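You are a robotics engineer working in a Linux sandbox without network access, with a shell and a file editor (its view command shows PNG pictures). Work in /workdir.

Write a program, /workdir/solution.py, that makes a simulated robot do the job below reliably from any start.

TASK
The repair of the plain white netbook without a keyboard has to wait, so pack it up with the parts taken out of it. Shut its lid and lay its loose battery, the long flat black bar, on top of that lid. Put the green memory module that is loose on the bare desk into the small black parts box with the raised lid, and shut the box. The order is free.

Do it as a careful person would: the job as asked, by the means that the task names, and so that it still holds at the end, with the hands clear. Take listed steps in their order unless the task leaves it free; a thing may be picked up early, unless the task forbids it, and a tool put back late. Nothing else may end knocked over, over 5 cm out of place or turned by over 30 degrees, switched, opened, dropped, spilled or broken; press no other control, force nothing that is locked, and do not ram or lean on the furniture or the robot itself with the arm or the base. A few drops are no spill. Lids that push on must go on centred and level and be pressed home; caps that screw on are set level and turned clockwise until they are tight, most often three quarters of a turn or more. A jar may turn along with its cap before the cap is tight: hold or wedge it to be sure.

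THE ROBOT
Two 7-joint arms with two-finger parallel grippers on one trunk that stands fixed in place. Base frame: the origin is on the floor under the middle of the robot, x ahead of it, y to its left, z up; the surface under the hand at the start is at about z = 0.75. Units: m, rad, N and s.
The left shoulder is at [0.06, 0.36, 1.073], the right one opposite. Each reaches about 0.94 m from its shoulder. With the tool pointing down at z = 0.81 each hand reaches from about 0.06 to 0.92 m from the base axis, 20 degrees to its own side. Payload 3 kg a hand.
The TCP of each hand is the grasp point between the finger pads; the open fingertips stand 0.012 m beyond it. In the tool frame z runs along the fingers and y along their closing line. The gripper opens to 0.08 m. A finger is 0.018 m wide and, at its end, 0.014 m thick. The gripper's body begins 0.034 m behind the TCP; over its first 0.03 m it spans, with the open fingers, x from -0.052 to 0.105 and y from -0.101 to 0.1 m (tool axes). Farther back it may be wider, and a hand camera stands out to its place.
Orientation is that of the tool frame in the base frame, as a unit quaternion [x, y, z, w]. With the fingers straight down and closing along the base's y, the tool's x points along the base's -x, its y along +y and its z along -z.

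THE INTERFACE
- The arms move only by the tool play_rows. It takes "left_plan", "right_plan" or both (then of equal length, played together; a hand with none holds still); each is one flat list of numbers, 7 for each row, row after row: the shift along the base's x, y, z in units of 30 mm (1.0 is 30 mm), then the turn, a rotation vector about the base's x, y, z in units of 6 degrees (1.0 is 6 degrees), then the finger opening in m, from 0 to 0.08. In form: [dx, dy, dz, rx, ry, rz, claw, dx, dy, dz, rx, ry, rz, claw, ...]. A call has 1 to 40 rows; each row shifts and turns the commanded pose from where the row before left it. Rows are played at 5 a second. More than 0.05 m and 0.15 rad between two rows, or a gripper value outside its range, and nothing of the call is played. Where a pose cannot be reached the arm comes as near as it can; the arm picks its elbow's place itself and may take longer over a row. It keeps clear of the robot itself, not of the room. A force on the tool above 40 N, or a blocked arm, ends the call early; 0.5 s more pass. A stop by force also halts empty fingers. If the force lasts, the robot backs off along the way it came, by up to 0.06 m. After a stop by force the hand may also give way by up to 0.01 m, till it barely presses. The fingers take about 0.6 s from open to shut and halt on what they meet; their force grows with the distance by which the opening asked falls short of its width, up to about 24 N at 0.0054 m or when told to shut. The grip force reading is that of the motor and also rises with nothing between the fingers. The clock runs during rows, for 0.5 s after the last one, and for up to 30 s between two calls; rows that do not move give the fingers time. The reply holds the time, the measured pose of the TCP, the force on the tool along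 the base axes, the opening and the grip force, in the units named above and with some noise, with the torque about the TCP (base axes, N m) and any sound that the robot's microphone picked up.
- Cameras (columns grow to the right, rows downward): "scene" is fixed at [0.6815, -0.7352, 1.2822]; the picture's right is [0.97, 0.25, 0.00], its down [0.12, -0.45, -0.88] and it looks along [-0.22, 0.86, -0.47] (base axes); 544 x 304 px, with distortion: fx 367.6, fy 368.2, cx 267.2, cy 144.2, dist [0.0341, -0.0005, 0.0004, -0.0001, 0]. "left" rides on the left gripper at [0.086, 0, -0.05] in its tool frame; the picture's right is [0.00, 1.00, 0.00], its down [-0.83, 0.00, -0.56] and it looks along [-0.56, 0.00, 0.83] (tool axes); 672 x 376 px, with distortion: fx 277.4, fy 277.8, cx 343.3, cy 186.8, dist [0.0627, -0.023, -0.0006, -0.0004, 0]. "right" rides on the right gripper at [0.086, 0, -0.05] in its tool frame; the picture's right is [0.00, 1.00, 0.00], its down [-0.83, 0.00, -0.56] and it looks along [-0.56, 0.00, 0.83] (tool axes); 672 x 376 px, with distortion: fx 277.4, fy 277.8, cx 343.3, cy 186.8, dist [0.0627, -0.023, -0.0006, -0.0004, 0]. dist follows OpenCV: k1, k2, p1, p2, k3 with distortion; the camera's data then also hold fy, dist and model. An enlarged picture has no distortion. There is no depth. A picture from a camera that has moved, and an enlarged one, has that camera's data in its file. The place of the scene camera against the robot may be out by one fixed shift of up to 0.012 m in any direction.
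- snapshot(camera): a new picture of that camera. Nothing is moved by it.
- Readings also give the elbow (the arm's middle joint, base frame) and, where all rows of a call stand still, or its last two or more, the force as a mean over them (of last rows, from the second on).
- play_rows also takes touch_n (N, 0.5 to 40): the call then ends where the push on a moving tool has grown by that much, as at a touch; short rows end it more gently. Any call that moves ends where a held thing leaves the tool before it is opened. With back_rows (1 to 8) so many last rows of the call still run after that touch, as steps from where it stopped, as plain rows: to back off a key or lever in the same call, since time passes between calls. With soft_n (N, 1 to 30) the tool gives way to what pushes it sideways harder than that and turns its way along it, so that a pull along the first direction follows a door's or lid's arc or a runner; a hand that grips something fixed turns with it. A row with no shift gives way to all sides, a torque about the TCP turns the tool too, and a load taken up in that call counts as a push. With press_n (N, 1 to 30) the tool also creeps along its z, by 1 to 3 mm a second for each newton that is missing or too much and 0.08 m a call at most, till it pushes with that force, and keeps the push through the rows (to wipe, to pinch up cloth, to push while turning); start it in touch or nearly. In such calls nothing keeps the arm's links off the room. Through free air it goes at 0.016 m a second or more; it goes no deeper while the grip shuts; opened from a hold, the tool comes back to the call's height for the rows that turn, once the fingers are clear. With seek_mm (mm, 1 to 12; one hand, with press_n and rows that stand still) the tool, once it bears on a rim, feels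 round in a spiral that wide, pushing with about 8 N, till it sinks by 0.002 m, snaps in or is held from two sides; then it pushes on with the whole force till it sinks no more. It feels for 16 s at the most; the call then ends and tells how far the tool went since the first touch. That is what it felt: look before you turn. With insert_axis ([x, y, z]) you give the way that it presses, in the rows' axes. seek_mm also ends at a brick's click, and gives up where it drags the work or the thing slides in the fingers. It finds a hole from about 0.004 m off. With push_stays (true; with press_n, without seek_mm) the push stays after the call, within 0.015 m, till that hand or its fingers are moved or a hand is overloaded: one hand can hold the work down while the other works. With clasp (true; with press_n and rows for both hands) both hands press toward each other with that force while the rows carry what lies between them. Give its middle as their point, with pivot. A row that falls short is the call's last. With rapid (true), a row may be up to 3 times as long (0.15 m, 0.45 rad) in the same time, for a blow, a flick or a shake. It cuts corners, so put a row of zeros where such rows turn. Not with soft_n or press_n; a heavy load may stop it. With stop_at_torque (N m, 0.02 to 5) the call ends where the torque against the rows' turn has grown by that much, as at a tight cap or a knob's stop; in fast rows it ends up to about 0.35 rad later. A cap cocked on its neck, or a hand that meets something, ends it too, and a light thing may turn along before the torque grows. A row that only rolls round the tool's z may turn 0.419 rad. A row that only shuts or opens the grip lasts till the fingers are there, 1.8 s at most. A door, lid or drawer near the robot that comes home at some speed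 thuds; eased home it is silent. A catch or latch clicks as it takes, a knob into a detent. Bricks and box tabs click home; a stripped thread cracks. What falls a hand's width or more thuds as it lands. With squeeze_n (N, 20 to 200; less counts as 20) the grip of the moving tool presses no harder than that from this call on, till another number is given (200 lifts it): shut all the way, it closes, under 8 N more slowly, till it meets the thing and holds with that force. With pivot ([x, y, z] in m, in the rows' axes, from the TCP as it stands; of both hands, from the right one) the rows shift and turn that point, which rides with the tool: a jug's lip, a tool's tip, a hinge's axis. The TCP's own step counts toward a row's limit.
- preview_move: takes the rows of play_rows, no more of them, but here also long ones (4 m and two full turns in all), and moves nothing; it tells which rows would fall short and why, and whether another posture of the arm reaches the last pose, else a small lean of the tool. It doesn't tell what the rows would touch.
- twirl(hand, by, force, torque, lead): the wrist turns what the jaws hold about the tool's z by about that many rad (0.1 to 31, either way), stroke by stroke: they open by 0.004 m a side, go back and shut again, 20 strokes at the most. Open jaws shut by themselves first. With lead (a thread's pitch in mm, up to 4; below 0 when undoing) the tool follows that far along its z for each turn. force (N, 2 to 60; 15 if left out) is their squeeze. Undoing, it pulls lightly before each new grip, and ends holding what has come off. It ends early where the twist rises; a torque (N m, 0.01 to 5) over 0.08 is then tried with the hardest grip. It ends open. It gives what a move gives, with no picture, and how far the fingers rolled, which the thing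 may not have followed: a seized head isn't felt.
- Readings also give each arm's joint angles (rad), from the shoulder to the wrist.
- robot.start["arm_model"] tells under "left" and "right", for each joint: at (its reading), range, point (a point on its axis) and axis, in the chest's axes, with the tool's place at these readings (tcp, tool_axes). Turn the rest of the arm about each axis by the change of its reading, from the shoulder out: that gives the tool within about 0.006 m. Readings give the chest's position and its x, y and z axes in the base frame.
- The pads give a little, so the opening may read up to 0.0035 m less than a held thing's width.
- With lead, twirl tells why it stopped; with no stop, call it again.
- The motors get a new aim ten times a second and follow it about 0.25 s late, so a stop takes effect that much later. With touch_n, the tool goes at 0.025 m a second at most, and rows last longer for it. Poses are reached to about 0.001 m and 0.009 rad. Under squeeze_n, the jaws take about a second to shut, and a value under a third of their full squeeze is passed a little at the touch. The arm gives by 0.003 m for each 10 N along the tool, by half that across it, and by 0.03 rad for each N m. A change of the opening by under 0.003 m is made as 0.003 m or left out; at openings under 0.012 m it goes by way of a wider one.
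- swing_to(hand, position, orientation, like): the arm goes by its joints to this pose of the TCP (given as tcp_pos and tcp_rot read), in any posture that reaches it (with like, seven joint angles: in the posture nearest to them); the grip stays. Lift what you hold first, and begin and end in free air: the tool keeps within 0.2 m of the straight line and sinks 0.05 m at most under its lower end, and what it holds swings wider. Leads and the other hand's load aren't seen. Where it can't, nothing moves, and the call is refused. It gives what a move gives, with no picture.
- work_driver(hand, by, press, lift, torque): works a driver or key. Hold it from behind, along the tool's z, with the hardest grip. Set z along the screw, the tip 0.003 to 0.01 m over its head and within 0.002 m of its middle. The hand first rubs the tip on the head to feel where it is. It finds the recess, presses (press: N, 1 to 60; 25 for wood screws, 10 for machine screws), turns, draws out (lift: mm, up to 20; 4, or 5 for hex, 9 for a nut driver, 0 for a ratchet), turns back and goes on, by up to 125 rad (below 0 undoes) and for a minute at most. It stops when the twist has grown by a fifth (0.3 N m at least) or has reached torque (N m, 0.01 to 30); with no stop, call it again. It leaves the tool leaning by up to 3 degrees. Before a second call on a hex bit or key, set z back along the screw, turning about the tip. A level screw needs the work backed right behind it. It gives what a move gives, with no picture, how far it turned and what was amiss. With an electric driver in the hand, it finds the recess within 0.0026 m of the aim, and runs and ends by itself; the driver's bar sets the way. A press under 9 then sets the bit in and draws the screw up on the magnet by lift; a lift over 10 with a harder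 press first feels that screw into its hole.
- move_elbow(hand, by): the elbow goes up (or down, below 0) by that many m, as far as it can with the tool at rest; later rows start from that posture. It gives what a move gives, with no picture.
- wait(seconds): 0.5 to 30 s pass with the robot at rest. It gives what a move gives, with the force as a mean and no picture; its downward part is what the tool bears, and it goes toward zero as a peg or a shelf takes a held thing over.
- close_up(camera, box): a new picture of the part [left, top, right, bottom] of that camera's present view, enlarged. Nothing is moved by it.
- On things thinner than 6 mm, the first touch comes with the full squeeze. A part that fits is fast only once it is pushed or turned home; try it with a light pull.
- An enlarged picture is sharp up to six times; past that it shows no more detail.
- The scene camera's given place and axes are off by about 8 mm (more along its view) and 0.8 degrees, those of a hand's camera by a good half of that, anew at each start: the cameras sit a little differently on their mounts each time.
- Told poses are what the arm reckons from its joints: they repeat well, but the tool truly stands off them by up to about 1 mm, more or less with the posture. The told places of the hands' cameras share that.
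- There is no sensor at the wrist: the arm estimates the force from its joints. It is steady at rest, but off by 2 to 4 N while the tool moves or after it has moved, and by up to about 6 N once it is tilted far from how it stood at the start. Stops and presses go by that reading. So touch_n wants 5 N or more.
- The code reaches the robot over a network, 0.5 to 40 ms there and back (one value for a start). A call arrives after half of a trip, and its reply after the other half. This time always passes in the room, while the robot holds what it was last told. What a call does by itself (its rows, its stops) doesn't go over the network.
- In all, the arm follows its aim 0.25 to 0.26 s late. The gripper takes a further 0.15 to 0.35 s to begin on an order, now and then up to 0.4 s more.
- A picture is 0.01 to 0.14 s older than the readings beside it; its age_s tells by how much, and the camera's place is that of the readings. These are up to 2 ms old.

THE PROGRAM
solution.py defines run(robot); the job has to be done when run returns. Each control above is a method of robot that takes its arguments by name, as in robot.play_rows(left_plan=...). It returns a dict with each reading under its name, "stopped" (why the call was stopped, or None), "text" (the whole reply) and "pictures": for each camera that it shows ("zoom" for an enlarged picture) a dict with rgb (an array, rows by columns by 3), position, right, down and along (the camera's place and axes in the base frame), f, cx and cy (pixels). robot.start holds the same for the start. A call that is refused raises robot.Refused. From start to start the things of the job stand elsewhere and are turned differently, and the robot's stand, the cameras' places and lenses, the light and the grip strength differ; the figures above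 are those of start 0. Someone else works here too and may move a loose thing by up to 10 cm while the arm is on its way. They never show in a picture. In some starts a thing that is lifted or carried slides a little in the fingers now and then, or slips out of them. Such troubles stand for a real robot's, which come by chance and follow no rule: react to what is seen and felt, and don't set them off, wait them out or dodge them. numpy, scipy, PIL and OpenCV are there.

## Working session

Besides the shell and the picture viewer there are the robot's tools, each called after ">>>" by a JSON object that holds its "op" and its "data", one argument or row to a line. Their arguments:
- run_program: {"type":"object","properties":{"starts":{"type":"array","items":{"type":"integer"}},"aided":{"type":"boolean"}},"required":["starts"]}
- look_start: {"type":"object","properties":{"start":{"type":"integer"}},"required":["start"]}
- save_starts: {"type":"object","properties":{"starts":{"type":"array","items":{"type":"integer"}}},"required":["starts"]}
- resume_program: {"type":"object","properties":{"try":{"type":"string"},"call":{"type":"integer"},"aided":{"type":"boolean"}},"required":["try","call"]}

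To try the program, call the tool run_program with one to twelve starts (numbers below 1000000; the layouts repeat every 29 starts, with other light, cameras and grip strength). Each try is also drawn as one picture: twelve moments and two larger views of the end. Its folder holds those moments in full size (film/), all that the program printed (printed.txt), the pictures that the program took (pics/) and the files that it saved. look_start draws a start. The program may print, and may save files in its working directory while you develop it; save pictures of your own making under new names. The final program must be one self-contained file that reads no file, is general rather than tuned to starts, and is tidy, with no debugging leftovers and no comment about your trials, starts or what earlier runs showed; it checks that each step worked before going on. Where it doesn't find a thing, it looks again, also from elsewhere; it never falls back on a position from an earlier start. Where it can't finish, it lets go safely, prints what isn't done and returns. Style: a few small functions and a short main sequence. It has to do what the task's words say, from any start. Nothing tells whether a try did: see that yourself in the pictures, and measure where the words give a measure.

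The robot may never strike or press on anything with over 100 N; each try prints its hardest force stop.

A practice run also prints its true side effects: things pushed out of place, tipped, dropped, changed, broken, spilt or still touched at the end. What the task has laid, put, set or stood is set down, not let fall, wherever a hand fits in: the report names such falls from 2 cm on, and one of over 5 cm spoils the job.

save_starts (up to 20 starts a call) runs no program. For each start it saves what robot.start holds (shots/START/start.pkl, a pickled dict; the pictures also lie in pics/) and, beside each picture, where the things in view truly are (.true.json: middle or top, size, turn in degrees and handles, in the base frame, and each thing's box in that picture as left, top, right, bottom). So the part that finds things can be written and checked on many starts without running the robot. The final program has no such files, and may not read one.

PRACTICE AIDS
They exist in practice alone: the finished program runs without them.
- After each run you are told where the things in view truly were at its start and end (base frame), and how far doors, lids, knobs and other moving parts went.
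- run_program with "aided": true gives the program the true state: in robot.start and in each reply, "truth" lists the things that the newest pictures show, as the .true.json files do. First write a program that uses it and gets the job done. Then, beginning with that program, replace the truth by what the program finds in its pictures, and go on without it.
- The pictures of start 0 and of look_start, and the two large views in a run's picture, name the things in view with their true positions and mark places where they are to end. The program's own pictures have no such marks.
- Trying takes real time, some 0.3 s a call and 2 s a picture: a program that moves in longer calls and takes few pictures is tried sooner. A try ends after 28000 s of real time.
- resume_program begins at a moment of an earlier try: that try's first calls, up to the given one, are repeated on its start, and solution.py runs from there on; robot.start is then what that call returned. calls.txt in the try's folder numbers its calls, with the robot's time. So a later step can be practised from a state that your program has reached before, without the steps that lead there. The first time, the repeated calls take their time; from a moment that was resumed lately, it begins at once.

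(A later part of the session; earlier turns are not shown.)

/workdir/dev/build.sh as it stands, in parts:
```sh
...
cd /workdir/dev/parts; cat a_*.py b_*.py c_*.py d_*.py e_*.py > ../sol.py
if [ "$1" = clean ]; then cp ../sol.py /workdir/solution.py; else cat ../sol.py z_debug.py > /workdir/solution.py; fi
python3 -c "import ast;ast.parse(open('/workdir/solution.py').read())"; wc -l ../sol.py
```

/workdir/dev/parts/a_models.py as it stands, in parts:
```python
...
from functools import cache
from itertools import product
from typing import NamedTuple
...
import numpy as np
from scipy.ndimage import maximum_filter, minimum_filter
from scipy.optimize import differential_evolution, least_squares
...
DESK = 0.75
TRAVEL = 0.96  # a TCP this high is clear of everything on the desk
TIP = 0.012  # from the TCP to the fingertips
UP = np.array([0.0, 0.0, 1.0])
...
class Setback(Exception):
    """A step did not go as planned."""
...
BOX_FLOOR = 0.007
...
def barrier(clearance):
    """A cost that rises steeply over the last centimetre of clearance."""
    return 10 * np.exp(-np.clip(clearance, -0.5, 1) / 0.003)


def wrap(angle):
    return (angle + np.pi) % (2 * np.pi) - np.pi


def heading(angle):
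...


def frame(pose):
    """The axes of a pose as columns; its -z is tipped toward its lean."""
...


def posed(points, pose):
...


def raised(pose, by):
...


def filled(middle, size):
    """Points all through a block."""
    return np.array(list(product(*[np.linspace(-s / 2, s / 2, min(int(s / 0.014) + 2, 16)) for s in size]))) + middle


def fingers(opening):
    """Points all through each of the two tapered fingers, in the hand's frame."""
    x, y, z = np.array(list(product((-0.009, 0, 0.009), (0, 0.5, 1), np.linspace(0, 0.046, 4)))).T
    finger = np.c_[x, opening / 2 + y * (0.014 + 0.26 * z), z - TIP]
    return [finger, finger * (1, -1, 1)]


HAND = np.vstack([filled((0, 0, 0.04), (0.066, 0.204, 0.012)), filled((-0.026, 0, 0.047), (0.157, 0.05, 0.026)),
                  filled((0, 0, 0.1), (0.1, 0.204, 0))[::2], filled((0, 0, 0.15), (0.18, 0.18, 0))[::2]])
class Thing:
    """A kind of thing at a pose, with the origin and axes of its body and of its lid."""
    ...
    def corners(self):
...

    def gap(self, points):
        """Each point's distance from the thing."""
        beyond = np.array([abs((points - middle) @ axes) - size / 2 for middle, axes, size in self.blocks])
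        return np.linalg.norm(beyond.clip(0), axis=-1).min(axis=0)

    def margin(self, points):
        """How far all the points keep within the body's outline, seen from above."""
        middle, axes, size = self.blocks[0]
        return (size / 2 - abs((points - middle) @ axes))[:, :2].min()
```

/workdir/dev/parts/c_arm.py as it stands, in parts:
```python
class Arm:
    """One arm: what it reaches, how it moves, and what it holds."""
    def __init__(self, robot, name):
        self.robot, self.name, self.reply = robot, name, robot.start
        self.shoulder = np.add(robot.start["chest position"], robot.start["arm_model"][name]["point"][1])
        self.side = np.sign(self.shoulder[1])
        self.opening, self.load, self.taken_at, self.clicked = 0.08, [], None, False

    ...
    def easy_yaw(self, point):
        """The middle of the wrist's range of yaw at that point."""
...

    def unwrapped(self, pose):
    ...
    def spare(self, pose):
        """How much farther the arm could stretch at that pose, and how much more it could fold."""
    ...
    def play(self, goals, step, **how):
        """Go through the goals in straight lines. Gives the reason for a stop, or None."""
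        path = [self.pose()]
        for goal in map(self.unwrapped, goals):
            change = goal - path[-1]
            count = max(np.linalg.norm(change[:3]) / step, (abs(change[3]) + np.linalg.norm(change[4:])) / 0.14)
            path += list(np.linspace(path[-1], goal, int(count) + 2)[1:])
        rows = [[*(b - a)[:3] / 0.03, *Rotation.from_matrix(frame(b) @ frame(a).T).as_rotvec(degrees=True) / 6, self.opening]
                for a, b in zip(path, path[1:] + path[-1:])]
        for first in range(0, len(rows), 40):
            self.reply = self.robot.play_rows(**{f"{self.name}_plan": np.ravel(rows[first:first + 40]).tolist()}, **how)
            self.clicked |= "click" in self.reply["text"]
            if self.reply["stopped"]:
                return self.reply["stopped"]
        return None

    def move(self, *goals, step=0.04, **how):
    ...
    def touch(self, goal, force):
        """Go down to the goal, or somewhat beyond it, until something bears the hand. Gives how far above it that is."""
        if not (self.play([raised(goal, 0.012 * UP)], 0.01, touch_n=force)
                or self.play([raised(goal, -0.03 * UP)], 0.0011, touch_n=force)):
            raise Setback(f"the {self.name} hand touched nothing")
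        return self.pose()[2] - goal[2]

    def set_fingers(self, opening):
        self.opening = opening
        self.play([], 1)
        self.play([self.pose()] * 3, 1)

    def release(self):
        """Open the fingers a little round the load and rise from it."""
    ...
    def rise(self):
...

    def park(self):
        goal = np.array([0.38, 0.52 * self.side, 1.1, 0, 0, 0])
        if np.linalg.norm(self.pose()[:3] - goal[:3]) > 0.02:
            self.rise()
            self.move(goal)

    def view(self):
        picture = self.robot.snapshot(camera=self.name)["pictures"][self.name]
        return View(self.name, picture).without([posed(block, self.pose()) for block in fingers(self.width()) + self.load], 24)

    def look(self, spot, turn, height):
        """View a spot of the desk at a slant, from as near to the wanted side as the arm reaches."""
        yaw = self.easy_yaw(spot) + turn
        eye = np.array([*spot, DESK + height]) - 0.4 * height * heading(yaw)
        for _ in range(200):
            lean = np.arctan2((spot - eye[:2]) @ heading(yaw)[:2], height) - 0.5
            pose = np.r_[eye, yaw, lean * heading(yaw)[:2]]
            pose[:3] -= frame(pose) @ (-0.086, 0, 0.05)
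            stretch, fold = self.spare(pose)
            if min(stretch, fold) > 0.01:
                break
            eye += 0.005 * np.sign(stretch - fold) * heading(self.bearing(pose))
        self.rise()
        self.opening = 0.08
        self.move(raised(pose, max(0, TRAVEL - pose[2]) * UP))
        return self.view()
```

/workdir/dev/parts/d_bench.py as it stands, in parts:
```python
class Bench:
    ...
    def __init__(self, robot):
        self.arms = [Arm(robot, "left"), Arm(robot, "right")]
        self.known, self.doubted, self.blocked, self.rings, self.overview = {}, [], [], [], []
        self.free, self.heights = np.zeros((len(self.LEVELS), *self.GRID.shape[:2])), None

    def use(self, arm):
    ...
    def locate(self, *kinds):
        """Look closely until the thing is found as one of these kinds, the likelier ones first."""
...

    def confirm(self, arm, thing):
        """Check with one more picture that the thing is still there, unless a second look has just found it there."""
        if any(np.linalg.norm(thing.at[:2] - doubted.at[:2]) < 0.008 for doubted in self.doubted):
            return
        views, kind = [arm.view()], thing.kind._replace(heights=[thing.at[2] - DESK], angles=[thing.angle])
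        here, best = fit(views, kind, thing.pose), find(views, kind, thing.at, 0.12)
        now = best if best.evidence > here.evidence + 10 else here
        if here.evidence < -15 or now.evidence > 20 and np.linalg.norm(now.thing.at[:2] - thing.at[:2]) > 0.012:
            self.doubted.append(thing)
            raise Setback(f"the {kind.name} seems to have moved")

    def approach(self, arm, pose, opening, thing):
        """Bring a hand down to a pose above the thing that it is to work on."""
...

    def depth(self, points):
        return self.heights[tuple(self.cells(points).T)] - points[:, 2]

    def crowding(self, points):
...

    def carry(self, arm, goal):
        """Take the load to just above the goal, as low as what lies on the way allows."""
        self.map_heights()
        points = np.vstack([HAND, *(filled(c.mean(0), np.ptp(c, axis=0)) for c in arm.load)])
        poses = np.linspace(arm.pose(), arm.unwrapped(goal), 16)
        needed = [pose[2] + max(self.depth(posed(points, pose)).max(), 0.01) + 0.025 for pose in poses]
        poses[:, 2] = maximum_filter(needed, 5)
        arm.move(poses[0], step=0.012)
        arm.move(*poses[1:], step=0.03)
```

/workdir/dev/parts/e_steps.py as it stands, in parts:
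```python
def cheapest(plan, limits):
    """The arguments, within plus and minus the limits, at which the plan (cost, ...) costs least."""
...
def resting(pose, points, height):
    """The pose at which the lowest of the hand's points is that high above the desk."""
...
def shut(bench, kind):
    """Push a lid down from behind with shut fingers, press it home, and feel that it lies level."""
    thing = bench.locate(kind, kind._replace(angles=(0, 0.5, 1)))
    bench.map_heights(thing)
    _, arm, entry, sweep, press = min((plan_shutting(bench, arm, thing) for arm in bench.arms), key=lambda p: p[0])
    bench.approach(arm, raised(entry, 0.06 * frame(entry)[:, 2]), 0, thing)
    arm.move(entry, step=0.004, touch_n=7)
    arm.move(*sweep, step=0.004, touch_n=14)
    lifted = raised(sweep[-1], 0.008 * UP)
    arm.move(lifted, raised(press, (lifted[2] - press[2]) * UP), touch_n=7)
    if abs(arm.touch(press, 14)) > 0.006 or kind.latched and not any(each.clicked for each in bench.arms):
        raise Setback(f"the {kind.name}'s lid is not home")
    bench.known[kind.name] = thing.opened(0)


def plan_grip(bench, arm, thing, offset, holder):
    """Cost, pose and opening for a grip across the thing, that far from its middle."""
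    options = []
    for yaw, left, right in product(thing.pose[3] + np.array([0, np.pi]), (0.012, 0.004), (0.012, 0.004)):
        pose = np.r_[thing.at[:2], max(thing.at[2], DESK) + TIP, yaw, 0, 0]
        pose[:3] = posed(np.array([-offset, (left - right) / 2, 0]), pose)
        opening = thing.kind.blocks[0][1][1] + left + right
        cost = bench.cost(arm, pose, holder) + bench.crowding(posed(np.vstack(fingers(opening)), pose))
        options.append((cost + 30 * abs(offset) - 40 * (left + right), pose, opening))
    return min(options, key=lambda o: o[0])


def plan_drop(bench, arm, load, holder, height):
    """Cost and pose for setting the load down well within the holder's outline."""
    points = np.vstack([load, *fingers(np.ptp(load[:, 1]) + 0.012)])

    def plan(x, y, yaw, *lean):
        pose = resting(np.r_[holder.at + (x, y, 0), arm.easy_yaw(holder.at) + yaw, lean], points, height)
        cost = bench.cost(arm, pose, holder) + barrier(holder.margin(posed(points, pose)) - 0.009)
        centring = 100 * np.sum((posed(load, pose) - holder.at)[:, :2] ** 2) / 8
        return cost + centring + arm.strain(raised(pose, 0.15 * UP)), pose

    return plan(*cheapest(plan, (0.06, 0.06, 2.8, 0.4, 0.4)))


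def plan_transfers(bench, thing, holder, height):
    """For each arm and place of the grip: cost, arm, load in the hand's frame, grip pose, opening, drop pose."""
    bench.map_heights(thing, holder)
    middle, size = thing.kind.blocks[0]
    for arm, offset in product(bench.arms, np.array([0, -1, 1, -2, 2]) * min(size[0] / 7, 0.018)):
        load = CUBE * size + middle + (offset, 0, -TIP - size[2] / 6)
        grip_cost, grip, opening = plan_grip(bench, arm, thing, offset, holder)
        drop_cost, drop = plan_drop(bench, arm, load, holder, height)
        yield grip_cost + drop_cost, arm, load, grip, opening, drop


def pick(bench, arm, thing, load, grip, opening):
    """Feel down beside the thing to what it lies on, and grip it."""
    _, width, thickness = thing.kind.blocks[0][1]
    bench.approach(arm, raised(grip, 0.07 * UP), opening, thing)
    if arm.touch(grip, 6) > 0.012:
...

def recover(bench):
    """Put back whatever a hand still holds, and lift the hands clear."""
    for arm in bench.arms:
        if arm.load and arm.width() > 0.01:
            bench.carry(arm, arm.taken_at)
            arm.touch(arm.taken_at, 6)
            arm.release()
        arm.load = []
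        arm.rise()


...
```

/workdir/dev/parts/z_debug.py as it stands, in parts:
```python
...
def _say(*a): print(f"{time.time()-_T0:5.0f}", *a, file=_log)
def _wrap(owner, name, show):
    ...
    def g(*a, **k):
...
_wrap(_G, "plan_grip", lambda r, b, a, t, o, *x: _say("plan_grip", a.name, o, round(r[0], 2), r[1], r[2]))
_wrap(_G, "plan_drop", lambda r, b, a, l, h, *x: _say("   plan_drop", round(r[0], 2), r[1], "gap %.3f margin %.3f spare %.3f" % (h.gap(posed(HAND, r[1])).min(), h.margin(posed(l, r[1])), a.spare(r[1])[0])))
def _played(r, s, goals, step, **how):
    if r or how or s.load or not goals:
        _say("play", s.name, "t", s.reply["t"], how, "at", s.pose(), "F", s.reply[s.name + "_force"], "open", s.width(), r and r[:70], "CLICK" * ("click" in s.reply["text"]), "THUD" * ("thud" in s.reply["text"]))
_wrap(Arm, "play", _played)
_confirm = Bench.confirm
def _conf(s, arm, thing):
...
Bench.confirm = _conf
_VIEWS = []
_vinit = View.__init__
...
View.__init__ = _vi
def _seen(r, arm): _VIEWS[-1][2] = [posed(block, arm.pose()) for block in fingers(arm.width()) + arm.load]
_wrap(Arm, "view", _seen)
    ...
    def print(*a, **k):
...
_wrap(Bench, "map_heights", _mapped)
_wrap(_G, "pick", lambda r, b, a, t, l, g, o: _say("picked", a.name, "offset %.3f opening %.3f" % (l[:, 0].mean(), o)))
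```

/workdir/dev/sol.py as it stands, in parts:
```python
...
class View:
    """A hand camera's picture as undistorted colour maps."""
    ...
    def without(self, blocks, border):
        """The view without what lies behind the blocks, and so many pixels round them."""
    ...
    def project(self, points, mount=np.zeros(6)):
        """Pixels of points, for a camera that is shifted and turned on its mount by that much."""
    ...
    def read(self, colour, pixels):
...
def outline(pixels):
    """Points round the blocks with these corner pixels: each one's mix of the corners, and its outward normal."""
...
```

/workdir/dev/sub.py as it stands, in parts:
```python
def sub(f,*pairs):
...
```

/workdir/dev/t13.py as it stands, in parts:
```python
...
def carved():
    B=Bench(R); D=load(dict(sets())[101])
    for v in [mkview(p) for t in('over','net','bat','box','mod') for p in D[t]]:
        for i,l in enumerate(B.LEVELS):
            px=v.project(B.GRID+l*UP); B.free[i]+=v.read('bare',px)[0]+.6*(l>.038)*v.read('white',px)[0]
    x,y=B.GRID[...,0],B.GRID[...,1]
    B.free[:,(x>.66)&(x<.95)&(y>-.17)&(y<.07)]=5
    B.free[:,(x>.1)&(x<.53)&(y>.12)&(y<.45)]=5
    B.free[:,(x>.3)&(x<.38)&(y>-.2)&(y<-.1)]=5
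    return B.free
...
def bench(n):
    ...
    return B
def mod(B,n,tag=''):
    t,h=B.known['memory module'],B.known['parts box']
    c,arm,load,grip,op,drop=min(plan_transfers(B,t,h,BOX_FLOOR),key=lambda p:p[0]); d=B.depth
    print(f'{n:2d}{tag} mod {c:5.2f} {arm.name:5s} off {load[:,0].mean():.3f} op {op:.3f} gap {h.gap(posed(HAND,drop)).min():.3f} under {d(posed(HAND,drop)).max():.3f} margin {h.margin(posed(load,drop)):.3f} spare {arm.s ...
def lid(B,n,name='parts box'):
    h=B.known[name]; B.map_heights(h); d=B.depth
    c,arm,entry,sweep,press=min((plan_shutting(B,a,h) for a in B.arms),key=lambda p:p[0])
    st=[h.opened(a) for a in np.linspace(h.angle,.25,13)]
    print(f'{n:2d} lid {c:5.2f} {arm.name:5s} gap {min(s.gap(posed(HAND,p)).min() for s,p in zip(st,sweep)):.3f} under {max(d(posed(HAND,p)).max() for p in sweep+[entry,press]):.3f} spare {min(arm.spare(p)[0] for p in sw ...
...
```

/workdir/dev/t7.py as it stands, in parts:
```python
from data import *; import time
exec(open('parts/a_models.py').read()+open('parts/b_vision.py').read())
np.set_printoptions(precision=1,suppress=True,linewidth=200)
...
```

View /workdir/view/m.png

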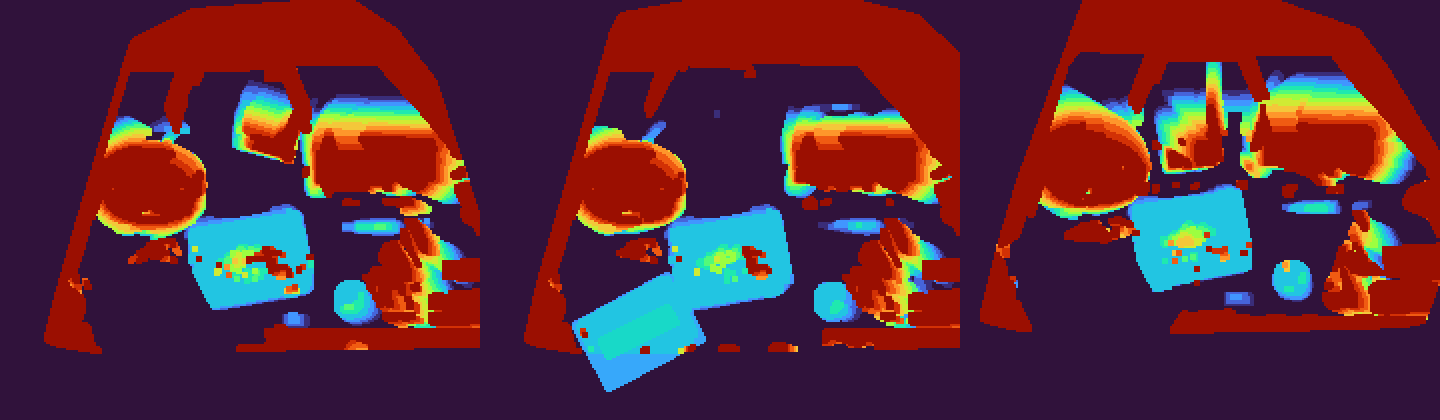

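```bash
cd /workdir/dev; python3 - <<'E'
from sub import sub
sub('a_models.py',
 'from itertools import product','from itertools import pairwise, product',
 'import maximum_filter, minimum_filter','import binary_opening, maximum_filter, minimum_filter',
 '    return 10 * np.exp(-np.clip(clearance, -0.5, 1) / 0.003)','    return 10 * (np.exp(-np.maximum(clearance, 0) / 0.003) - np.minimum(clearance, 0) / 0.003)',
 ('def filled(','def fingers'),'''def filled(middle, size, step=0.014):
    """Points all through a block."""
    return np.stack(np.meshgrid(*[np.linspace(-s / 2, s / 2, int(s / step + 1.9)) for s in size]), -1).reshape(-1, 3) + middle


''',
 ('    def gap(self','    def gap(self'),'''    def points(self, step):
        return np.vstack([middle + filled(0, size, step) @ axes.T for middle, axes, size in self.blocks])

''',
 ('    def margin(self',None),'''    def margins(self, points):
        """How far each point lies within the body's outline, seen from above."""
        middle, axes, size = self.blocks[0]
        return (size / 2 - abs((points - middle) @ axes))[:, :2].min(axis=1)

    def holds(self, other):
        return self.margins(other.corners()[0]).min() > 0


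''')
sub('c_arm.py',
 'self.opening, self.load, self.taken_at, self.clicked = 0.08, [], None, False','self.opening, self.load, self.taken_at, self.clicked = 0.08, [], None, False',
 '''            if self.reply["stopped"]:
''','''            if "left the tool" in self.reply["text"]:
                self.load = []
                raise Setback(f"the {self.name} hand lost what it held")
            if self.reply["stopped"]:
''',
 ('        if not (self.play([raised(goal, 0.012','    def set_fingers'),'''        self.play([raised(goal, 0.012 * UP)], 0.01, touch_n=force)
        for push in (force, force + 4):
            if not self.play([raised(goal, -0.03 * UP)], 0.0012, touch_n=push):
                raise Setback(f"the {self.name} hand touched nothing")
        return self.pose()[2] - goal[2]

''',
 ('    def park(self','    def view'),'''    def park(self):
        """Go aside, and take up the posture of the start again."""
        goal = np.array([0.38, 0.52 * self.side, 1.1, 0, 0, 0])
        if np.linalg.norm(self.pose()[:3] - goal[:3]) > 0.02:
            self.rise()
            self.play([goal], 0.04)
            self.reply = self.robot.swing_to(hand=self.name, position=goal[:3].tolist(), orientation=[0, 1, 0, 0],
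                                             like=self.robot.start[f"{self.name}_joint angles"])

''',
 '''        self.move(raised(pose, max(0, TRAVEL - pose[2]) * UP))
        return self.view()''','''        self.play([raised(pose, max(0, TRAVEL - pose[2]) * UP)], 0.04)
        return self.view().without([posed(finger, self.pose()) for finger in fingers(0.08)], 24)''',
 ('        picture = self.robot.snapshot','    def look'),'''        return View(self.name, self.robot.snapshot(camera=self.name)["pictures"][self.name])

''')
sub('d_bench.py',
 'self.known, self.doubted, self.blocked, self.rings, self.overview = {}, [], [], [], []','self.known, self.blocked, self.rings, self.overview = {}, [], [], []',
 ('    def confirm(','    def depth('),'''    def approach(self, arm, pose, opening):
        """Bring a hand down from above to a pose near its work."""
        self.use(arm).rise()
        arm.opening, self.rings = opening, []
        arm.move(raised(pose, max(0, TRAVEL - pose[2]) * UP))
        arm.move(pose, step=0.01, touch_n=9)

    def cells(self, points):
        return np.int32((points - self.GRID[0, 0])[:, :2] / self.CELL + 0.5).clip(0, np.array(self.GRID.shape[:2]) - 1)

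    def map_heights(self, *ignored):
        """Work out how high things may stand on the desk, without the ignored ones."""
        hull = cv2.convexHull(np.int32(np.argwhere(minimum_filter(self.free[0], 7).T > 1.5)))
        solid = (self.free < 0.9) & (cv2.fillConvexPoly(np.zeros(self.GRID.shape[:2]), hull, 1) > 0)
        for k in range(1, len(solid)):
            solid[k] = binary_opening(solid[k] & maximum_filter(solid[k - 1], 3), np.ones((1 + k // 2, 1 + k // 2)))
        heights = DESK + 0.01 * solid.sum(axis=0)
        for thing in self.known.values():
            points, cover = thing.points(0.004), np.zeros_like(heights)
            np.maximum.at(cover, tuple(self.cells(points).T), points[:, 2])
            heights[maximum_filter(cover, 7 if thing.kind.hinge else 5) > 0] = DESK
            heights = np.maximum(heights, cover * (thing not in ignored))
        self.heights = maximum_filter(heights, 3)

''',
 ('    def carry(',None),'''    def route(self, arm, via, goal):
        """Cost and poses for taking the load by way of one pose to above another, as low as the desk allows."""
        points = np.vstack([HAND, *fingers(arm.width()), *arm.load])
        poses = np.vstack([np.linspace(a, b, 14) for a, b in pairwise([arm.pose(), via, goal])])
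        needed = [pose[2] + self.depth(posed(points, pose)).max() for pose in poses]
        poses[:, 2] = maximum_filter(needed, 3) + 0.013 + np.ptp(arm.load[0][:, 2]) / 2
        near_goal = np.linalg.norm((poses - goal)[:, :2], axis=1) < 0.09
        length = np.linalg.norm(np.diff(poses[:, :3], axis=0), axis=1).sum()
        return 100 * poses[near_goal, 2].max() + 3 * length + max(map(arm.strain, poses)), poses

    def carry(self, arm, goal):
        """Take the load to just above the goal, and come in to it low."""
        self.map_heights()
        goal = arm.unwrapped(goal)
        vias = [goal] + [raised(goal, 0.13 * heading(angle)) for angle in np.radians(range(0, 360, 15))]
        _, poses = min((self.route(arm, via, goal) for via in vias), key=lambda r: r[0])
        arm.move(poses[0], step=0.012)
        arm.move(*poses[1:], step=0.03)


''')
sub('e_steps.py',
 'bench.approach(arm, raised(entry, 0.06 * frame(entry)[:, 2]), 0, thing)','bench.approach(arm, raised(entry, 0.06 * frame(entry)[:, 2]), 0)',
 'arm.move(entry, step=0.004, touch_n=7)','arm.move(entry, step=0.004, touch_n=9)','(lifted[2] - press[2]) * UP), touch_n=7)','(lifted[2] - press[2]) * UP), touch_n=9)','arm.touch(press, 14)','arm.touch(press, 12)',
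 ('def plan_grip(','def recover'),'''def plan_grip(bench, arm, thing, offset, holder):
    """Cost, pose, opening and the load in the hand's frame for a grip across the thing, that far from its middle."""
    (middle, size), options = thing.kind.blocks[0], []
    for yaw, pitch, left, right in product(thing.pose[3] + np.array([0, np.pi]), (0, -0.25, 0.25), *2 * [(0.012, 0.004)]):
        level = np.r_[thing.at[:2], max(thing.at[2], DESK), yaw, 0, 0]
        pose = np.r_[level[:4], pitch * heading(yaw)[:2]]
        pose[:3] = posed(np.array([-offset, (left - right) / 2, 0.009 * abs(pitch)]), level) + TIP * frame(pose)[:, 2]
        load = (posed(filled(middle, size) + (0, (left - right) / 2, -size[2] / 6), level) - pose[:3]) @ frame(pose)
        points = posed(np.vstack(fingers(size[1] + left + right)), pose)
        off_the_rim = max(holder.margins(points).min(), -holder.margins(points).max())
        cost = bench.cost(arm, pose, holder) + bench.crowding(points) + barrier(off_the_rim - 0.003)
        options.append((cost + 30 * abs(offset) + 8 * abs(pitch) - 60 * (left + right), pose, size[1] + left + right, load))
    return min(options, key=lambda o: o[0])


def plan_drop(bench, arm, grip, load, holder, height):
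    """Cost and pose for setting the load down well within the holder's outline."""
    points = np.vstack([load, *fingers(np.ptp(load[:, 1]) + 0.012)])

    def plan(x, y, yaw, *lean):
        pose = resting(np.r_[holder.at + (x, y, 0), arm.easy_yaw(holder.at) + yaw, lean], points, height)
        cost = bench.cost(arm, pose, holder) + barrier(holder.margins(posed(points, pose)).min() - 0.009)
        laid = posed(load, pose)
        cost += 400 * np.var(laid[:, 2]) ** 0.5 * 0.2 + 200 * np.sum((laid.mean(axis=0) - holder.at)[:2] ** 2)
        return cost + 0.1 * abs(pose[3] - arm.unwrapped(grip)[3]) - 10 * holder.margins(laid).min(), pose

    return plan(*cheapest(plan, (0.06, 0.06, 2.8, 0.4, 0.4)))


def plan_transfers(bench, thing, holder, height):
    """For each arm and place of the grip: the costs of grip and drop, arm, grip pose, opening, load, drop pose."""
    bench.map_heights(thing, holder)
    for arm, offset in product(bench.arms, np.array([0, -1, 1, -2, 2]) * min(thing.kind.blocks[0][1][0] / 7, 0.018)):
        grip_cost, grip, opening, load = plan_grip(bench, arm, thing, offset, holder)
        drop_cost, drop = plan_drop(bench, arm, grip, load, holder, height)
        yield (grip_cost, drop_cost), arm, grip, opening, load, drop


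def end_shift(arm, load, colour):
    """How far the load's end on the camera's side is from where it should be; 0 where that end is out of view."""
    end, along = load[load[:, 0].argmin()], np.arange(-0.075, 0.01, 0.002)
    view, line = arm.view(), posed(np.array([(x, 0, end[2]) for x in along]), arm.pose())
    return along[np.argmax(view.read(colour, view.project(line[None]))[0] > 0.5)] - end[0] if end[0] > -0.06 else 0


def pick(bench, arm, kind, grip, opening, load):
    """Feel down beside the thing to what it lies on, and grip it."""
    _, width, thickness = kind.blocks[0][1]
    bench.approach(arm, raised(grip, 0.07 * UP), opening)
    if arm.touch(grip, 6) > 0.012:
        raise Setback(f"a finger came down on something near the {kind.name}")
    arm.move(raised(arm.pose(), thickness / 6 * UP))
    arm.set_fingers(0)
    if abs(arm.width() - width) > 0.005 or abs(end_shift(arm, load, kind.colour)) > 0.014:
        arm.release()
        raise Setback(f"the {kind.name} is not in the fingers as planned")
    arm.load, arm.taken_at = [load], arm.pose()


def stow(bench, kind, holder_kind, height):
    """Set a thing down at that height within the holder's outline, and see that it lies there."""
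    holder, thing = bench.locate(holder_kind), bench.locate(kind)
    costs, arm, grip, opening, load, drop = min(plan_transfers(bench, thing, holder, height), key=lambda p: sum(p[0]))
    if holder.holds(thing) and costs[0] > 8:
        print(f"The {kind.name} has slipped into its place, where no hand gets at it.")
        return
    pick(bench, arm, kind, grip, opening, load)
    try:
        bench.carry(arm, drop)
        if arm.touch(drop, 6) > 0.016:
            raise Setback(f"something is in the way of the {kind.name}")
    finally:
        bench.known[kind.name] = Thing(kind, [*arm.pose()[:2], DESK, drop[3], 0, 0, 0])
    arm.release()
    if not bench.locate(holder_kind).holds(bench.locate(kind)):
        raise Setback(f"the {kind.name} does not lie where it should")


''',
 '''        if arm.load and arm.width() > 0.01:''','''        if arm.load:''','''        arm.load = []
        arm.rise()''','''        arm.rise()''',
 '400 * np.var(laid[:, 2]) ** 0.5 * 0.2','80 * laid[:, 2].std()')
sub('z_debug.py',('_confirm = Bench','_VIEWS = []'),'''_wrap(_G, "end_shift", lambda r, *a: _say("end_shift %.3f" % r))
''',
 'lambda r, b, a, l, h, *x: _say("   plan_drop"','lambda r, b, a, g, l, h, *x: _say("   plan_drop"','h.margin(posed(l, r[1]))','h.margins(posed(l, r[1])).min()',
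 'fingers(arm.width()) + arm.load]','fingers(arm.width())]',
 'lambda r, b, a, t, l, g, o: _say("picked", a.name, "offset %.3f opening %.3f" % (l[:, 0].mean(), o))','lambda r, b, a, k, g, o, l: _say("picked", a.name, "offset %.3f opening %.3f pitch %.2f" % (l[:, 0].mean(), o, np.hypot(*g[4:])))',
 ('def _played','_wrap(_G, "end_shift"'),'''_play = Arm.play
def _played(s, goals, step, **how):
    had = bool(s.load); r = "SLIP"
    try: r = _play(s, goals, step, **how); return r
    finally:
        short = "SHORT " + s.reply["text"].split("out of reach")[1][:150] if "out of reach" in s.reply["text"] else ""
        if r or how or had or short or not goals:
            _say("play", s.name, "t", s.reply["t"], how, "at", s.pose(), "F", s.reply[s.name + "_force"], "open", s.width(), r and r[:70], "CLICK" * ("click" in s.reply["text"]), "THUD" * ("thud" in s.reply["text"]) + short)
Arm.play = _played
''')
s=open('t13.py').read()
a=s.index('def mod('); b=s.index('def lid(')
s=s[:a]+'''def mod(B,n,tag='',name='memory module',hn='parts box',z=BOX_FLOOR):
    t,h=B.known[name],B.known[hn]
    c,arm,grip,op,load,drop=min(plan_transfers(B,t,h,z),key=lambda p:sum(p[0])); under=B.depth(posed(HAND,drop)).max()
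    arm.pose=lambda: arm.unwrapped(grip); arm.width=lambda: .03; arm.load=[load]; P=[]; arm.move=lambda *g,**k: P.extend(g); t0=time.time(); B.carry(arm,drop)
    Ls=[posed(load,p) for p in P]; over=max(l[:,2].mean() for l in Ls if h.margins(l).max()>-.01)-DESK-z
    print(f'{n:2d}{tag} mod {sum(c):5.2f} {c[0]:.1f} {arm.name:5s} off {load[:,0].mean():.3f} op {op:.3f} pitch {np.hypot(*grip[4:]):.2f} gap {h.gap(posed(HAND,drop)).min():.3f} under {under:.3f} margin {h.margins(posed(load,drop)).min():.3f} spare {arm.spare(drop)[0]:.3f} dyaw {wrap(drop[3]-arm.easy_yaw(drop)):.2f} lean {np.hypot(*drop[4:]):.2f} fall {posed(load,drop)[:,2].mean()-DESK-z:.3f} | over {over:.3f} top {max(l[:,2].mean() for l in Ls)-DESK:.3f} pathgap {min(h.gap(posed(HAND,p)).min() for p in P):.3f} via {np.degrees(np.arctan2(*(P[14]-drop)[1::-1])):.0f} {time.time()-t0:.1f}s',flush=True)
'''+s[b:]
s=s.replace("B.free[:,(x>.1)&(x<.53)&(y>.12)&(y<.45)]=5","B.free[:,(x>.27)&(x<.53)&(y>.12)&(y<.4)]=5")
open('t13.py','w').write(s)
E
./build.sh; rm free.npy; python3 -c "import t13"; python3 t13.py lid > lid.txt & python3 t13.py mod > mod.txt; wait; cat mod.txt;  sort -k3 -n -r lid.txt | head -4
```

```text
679 ../sol.py
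 0 mod  0.39 -0.2 right off 0.010 op 0.054 pitch 0.00 gap 0.021 under -0.047 margin 0.021 spare 0.030 dyaw 1.46 lean 0.08 fall 0.004 | over 0.067 top 0.108 pathgap 0.014 via -120 0.1s
 1 mod  1.96 -0.2 left  off 0.010 op 0.054 pitch 0.00 gap 0.014 under -0.038 margin 0.018 spare 0.013 dyaw 2.56 lean 0.19 fall 0.008 | over 0.044 top 0.076 pathgap 0.020 via 0 0.1s
 2 mod  1.90 0.1 right off 0.019 op 0.054 pitch 0.00 gap 0.014 under -0.045 margin 0.019 spare 0.013 dyaw 2.60 lean 0.17 fall 0.007 | over 0.099 top 0.107 pathgap 0.012 via 150 0.1s
 3 mod  0.37 -0.2 right off 0.010 op 0.054 pitch 0.00 gap 0.020 under -0.047 margin 0.021 spare 0.027 dyaw 1.23 lean 0.07 fall 0.004 | over 0.040 top 0.107 pathgap 0.011 via -135 0.1s
 4 mod  1.60 0.1 right off 0.019 op 0.054 pitch 0.00 gap 0.016 under -0.036 margin 0.019 spare 0.012 dyaw 1.11 lean 0.26 fall 0.009 | over 0.045 top 0.077 pathgap 0.012 via -150 0.1s
 5 mod  0.49 -0.5 right off 0.000 op 0.054 pitch 0.00 gap 0.019 under -0.008 margin 0.019 spare 0.074 dyaw -0.86 lean 0.17 fall 0.007 | over 0.052 top 0.076 pathgap 0.025 via 0 0.1s
 6 mod  0.70 0.1 right off 0.019 op 0.054 pitch 0.00 gap 0.022 under -0.051 margin 0.021 spare 0.017 dyaw 2.00 lean 0.10 fall 0.005 | over 0.088 top 0.146 pathgap 0.016 via -75 0.1s
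 7 mod  8.61 5.7 left  off 0.000 op 0.054 pitch 0.00 gap 0.012 under -0.015 margin 0.017 spare 0.010 dyaw -0.23 lean 0.39 fall 0.015 | over 0.084 top 0.099 pathgap 0.025 via 180 0.1s
 8 mod 13.44 6.3 right off 0.019 op 0.054 pitch 0.00 gap 0.009 under -0.022 margin 0.015 spare 0.007 dyaw 1.52 lean 0.46 fall 0.015 | over 0.090 top 0.099 pathgap 0.014 via -150 0.1s
 9 mod  7.70 5.7 right off 0.000 op 0.054 pitch 0.00 gap 0.014 under -0.026 margin 0.019 spare 0.012 dyaw 0.15 lean 0.36 fall 0.014 | over 0.057 top 0.099 pathgap 0.034 via 0 0.1s
10 mod  0.94 -0.5 left  off 0.000 op 0.054 pitch 0.00 gap 0.019 under -0.028 margin 0.020 spare 0.014 dyaw 0.59 lean 0.32 fall 0.012 | over 0.048 top 0.078 pathgap 0.035 via 0 0.1s
11 mod  0.38 -0.5 right off 0.000 op 0.054 pitch 0.00 gap 0.019 under -0.038 margin 0.021 spare 0.017 dyaw 0.39 lean 0.20 fall 0.008 | over 0.044 top 0.075 pathgap 0.025 via 0 0.1s
12 mod  0.43 -0.2 right off 0.010 op 0.054 pitch 0.00 gap 0.021 under -0.047 margin 0.021 spare 0.039 dyaw -1.10 lean 0.07 fall 0.004 | over 0.050 top 0.075 pathgap 0.027 via 0 0.1s
13 mod  1.69 0.1 right off 0.019 op 0.054 pitch 0.00 gap 0.016 under -0.038 margin 0.020 spare 0.012 dyaw 1.47 lean 0.27 fall 0.010 | over 0.104 top 0.111 pathgap 0.016 via -135 0.1s
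14 mod  1.65 0.1 right off 0.019 op 0.054 pitch 0.00 gap 0.018 under -0.045 margin 0.020 spare 0.012 dyaw 2.04 lean 0.24 fall 0.010 | over 0.088 top 0.117 pathgap 0.019 via -75 0.1s
15 mod  0.59 -0.2 right off 0.010 op 0.054 pitch 0.00 gap 0.018 under -0.047 margin 0.021 spare 0.016 dyaw 2.00 lean 0.08 fall 0.004 | over 0.099 top 0.132 pathgap 0.015 via -75 0.1s
16 mod  0.34 -0.5 right off 0.000 op 0.054 pitch 0.00 gap 0.019 under -0.039 margin 0.021 spare 0.018 dyaw 0.29 lean 0.20 fall 0.008 | over 0.044 top 0.075 pathgap 0.025 via 0 0.1s
17 mod  2.08 0.1 left  off 0.019 op 0.054 pitch 0.00 gap 0.015 under -0.040 margin 0.018 spare 0.011 dyaw -1.78 lean 0.19 fall 0.007 | over 0.149 top 0.156 pathgap 0.017 via 75 0.1s
18 mod  6.56 0.1 right off 0.019 op 0.054 pitch 0.00 gap 0.010 under -0.031 margin 0.016 spare 0.009 dyaw -2.82 lean 0.33 fall 0.011 | over 0.047 top 0.077 pathgap 0.017 via 165 0.1s
19 mod  1.48 -0.2 right off 0.010 op 0.054 pitch 0.00 gap 0.015 under -0.025 margin 0.019 spare 0.012 dyaw 0.77 lean 0.24 fall 0.010 | over 0.073 top 0.080 pathgap 0.020 via 0 0.1s
20 mod  8.64 6.3 left  off -0.019 op 0.054 pitch 0.00 gap 0.013 under -0.002 margin 0.018 spare 0.031 dyaw -0.57 lean 0.40 fall 0.015 | over 0.093 top 0.100 pathgap 0.014 via 0 0.1s
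21 mod  9.21 5.7 right off 0.000 op 0.054 pitch 0.00 gap 0.011 under -0.016 margin 0.017 spare 0.010 dyaw 0.08 lean 0.48 fall 0.018 | over 0.060 top 0.099 pathgap 0.043 via 0 0.1s
22 mod  7.12 5.7 right off 0.000 op 0.054 pitch 0.00 gap 0.016 under -0.008 margin 0.020 spare 0.012 dyaw 0.16 lean 0.29 fall 0.012 | over 0.048 top 0.099 pathgap 0.022 via 165 0.1s
23 mod  0.61 -0.2 right off 0.010 op 0.054 pitch 0.00 gap 0.018 under -0.008 margin 0.020 spare 0.025 dyaw 2.18 lean 0.07 fall 0.004 | over 0.083 top 0.154 pathgap 0.014 via -60 0.1s
24 mod  0.83 -0.5 right off 0.000 op 0.054 pitch 0.00 gap 0.016 under -0.034 margin 0.020 spare 0.013 dyaw 0.39 lean 0.27 fall 0.011 | over 0.047 top 0.076 pathgap 0.027 via 0 0.1s
25 mod  0.30 -0.5 left  off 0.000 op 0.054 pitch 0.00 gap 0.019 under -0.040 margin 0.021 spare 0.022 dyaw -0.16 lean 0.18 fall 0.008 | over 0.044 top 0.080 pathgap 0.025 via 180 0.1s
26 mod  1.39 -0.5 right off 0.000 op 0.054 pitch 0.00 gap 0.015 under -0.030 margin 0.020 spare 0.012 dyaw -1.79 lean 0.32 fall 0.012 | over 0.048 top 0.067 pathgap 0.027 via 0 0.1s
27 mod  4.52 -0.2 right off 0.010 op 0.054 pitch 0.00 gap 0.013 under -0.034 margin 0.017 spare 0.010 dyaw 2.79 lean 0.25 fall 0.009 | over 0.078 top 0.089 pathgap 0.013 via 165 0.1s
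28 mod  0.41 -0.2 right off 0.010 op 0.054 pitch 0.00 gap 0.019 under -0.047 margin 0.021 spare 0.020 dyaw 1.09 lean 0.09 fall 0.004 | over 0.100 top 0.107 pathgap 0.026 via -135 0.1s
9.517044067382812
12 lid  6.49 right gap 0.019 under 0.030 spare 0.009 dyaw 0.62 rel -176 lean 0.53 along 0.042
26 lid  3.02 right gap 0.016 under 0.020 spare 0.011 dyaw 0.92 rel -117 lean 0.36 along 0.042
10 lid  3.01 right gap 0.016 under -0.016 spare 0.011 dyaw 0.93 rel -119 lean 0.35 along 0.042
 5 lid  1.72 left  gap 0.020 under -0.006 spare 0.015 dyaw 2.23 rel 129 lean 0.18 along -0.040
```

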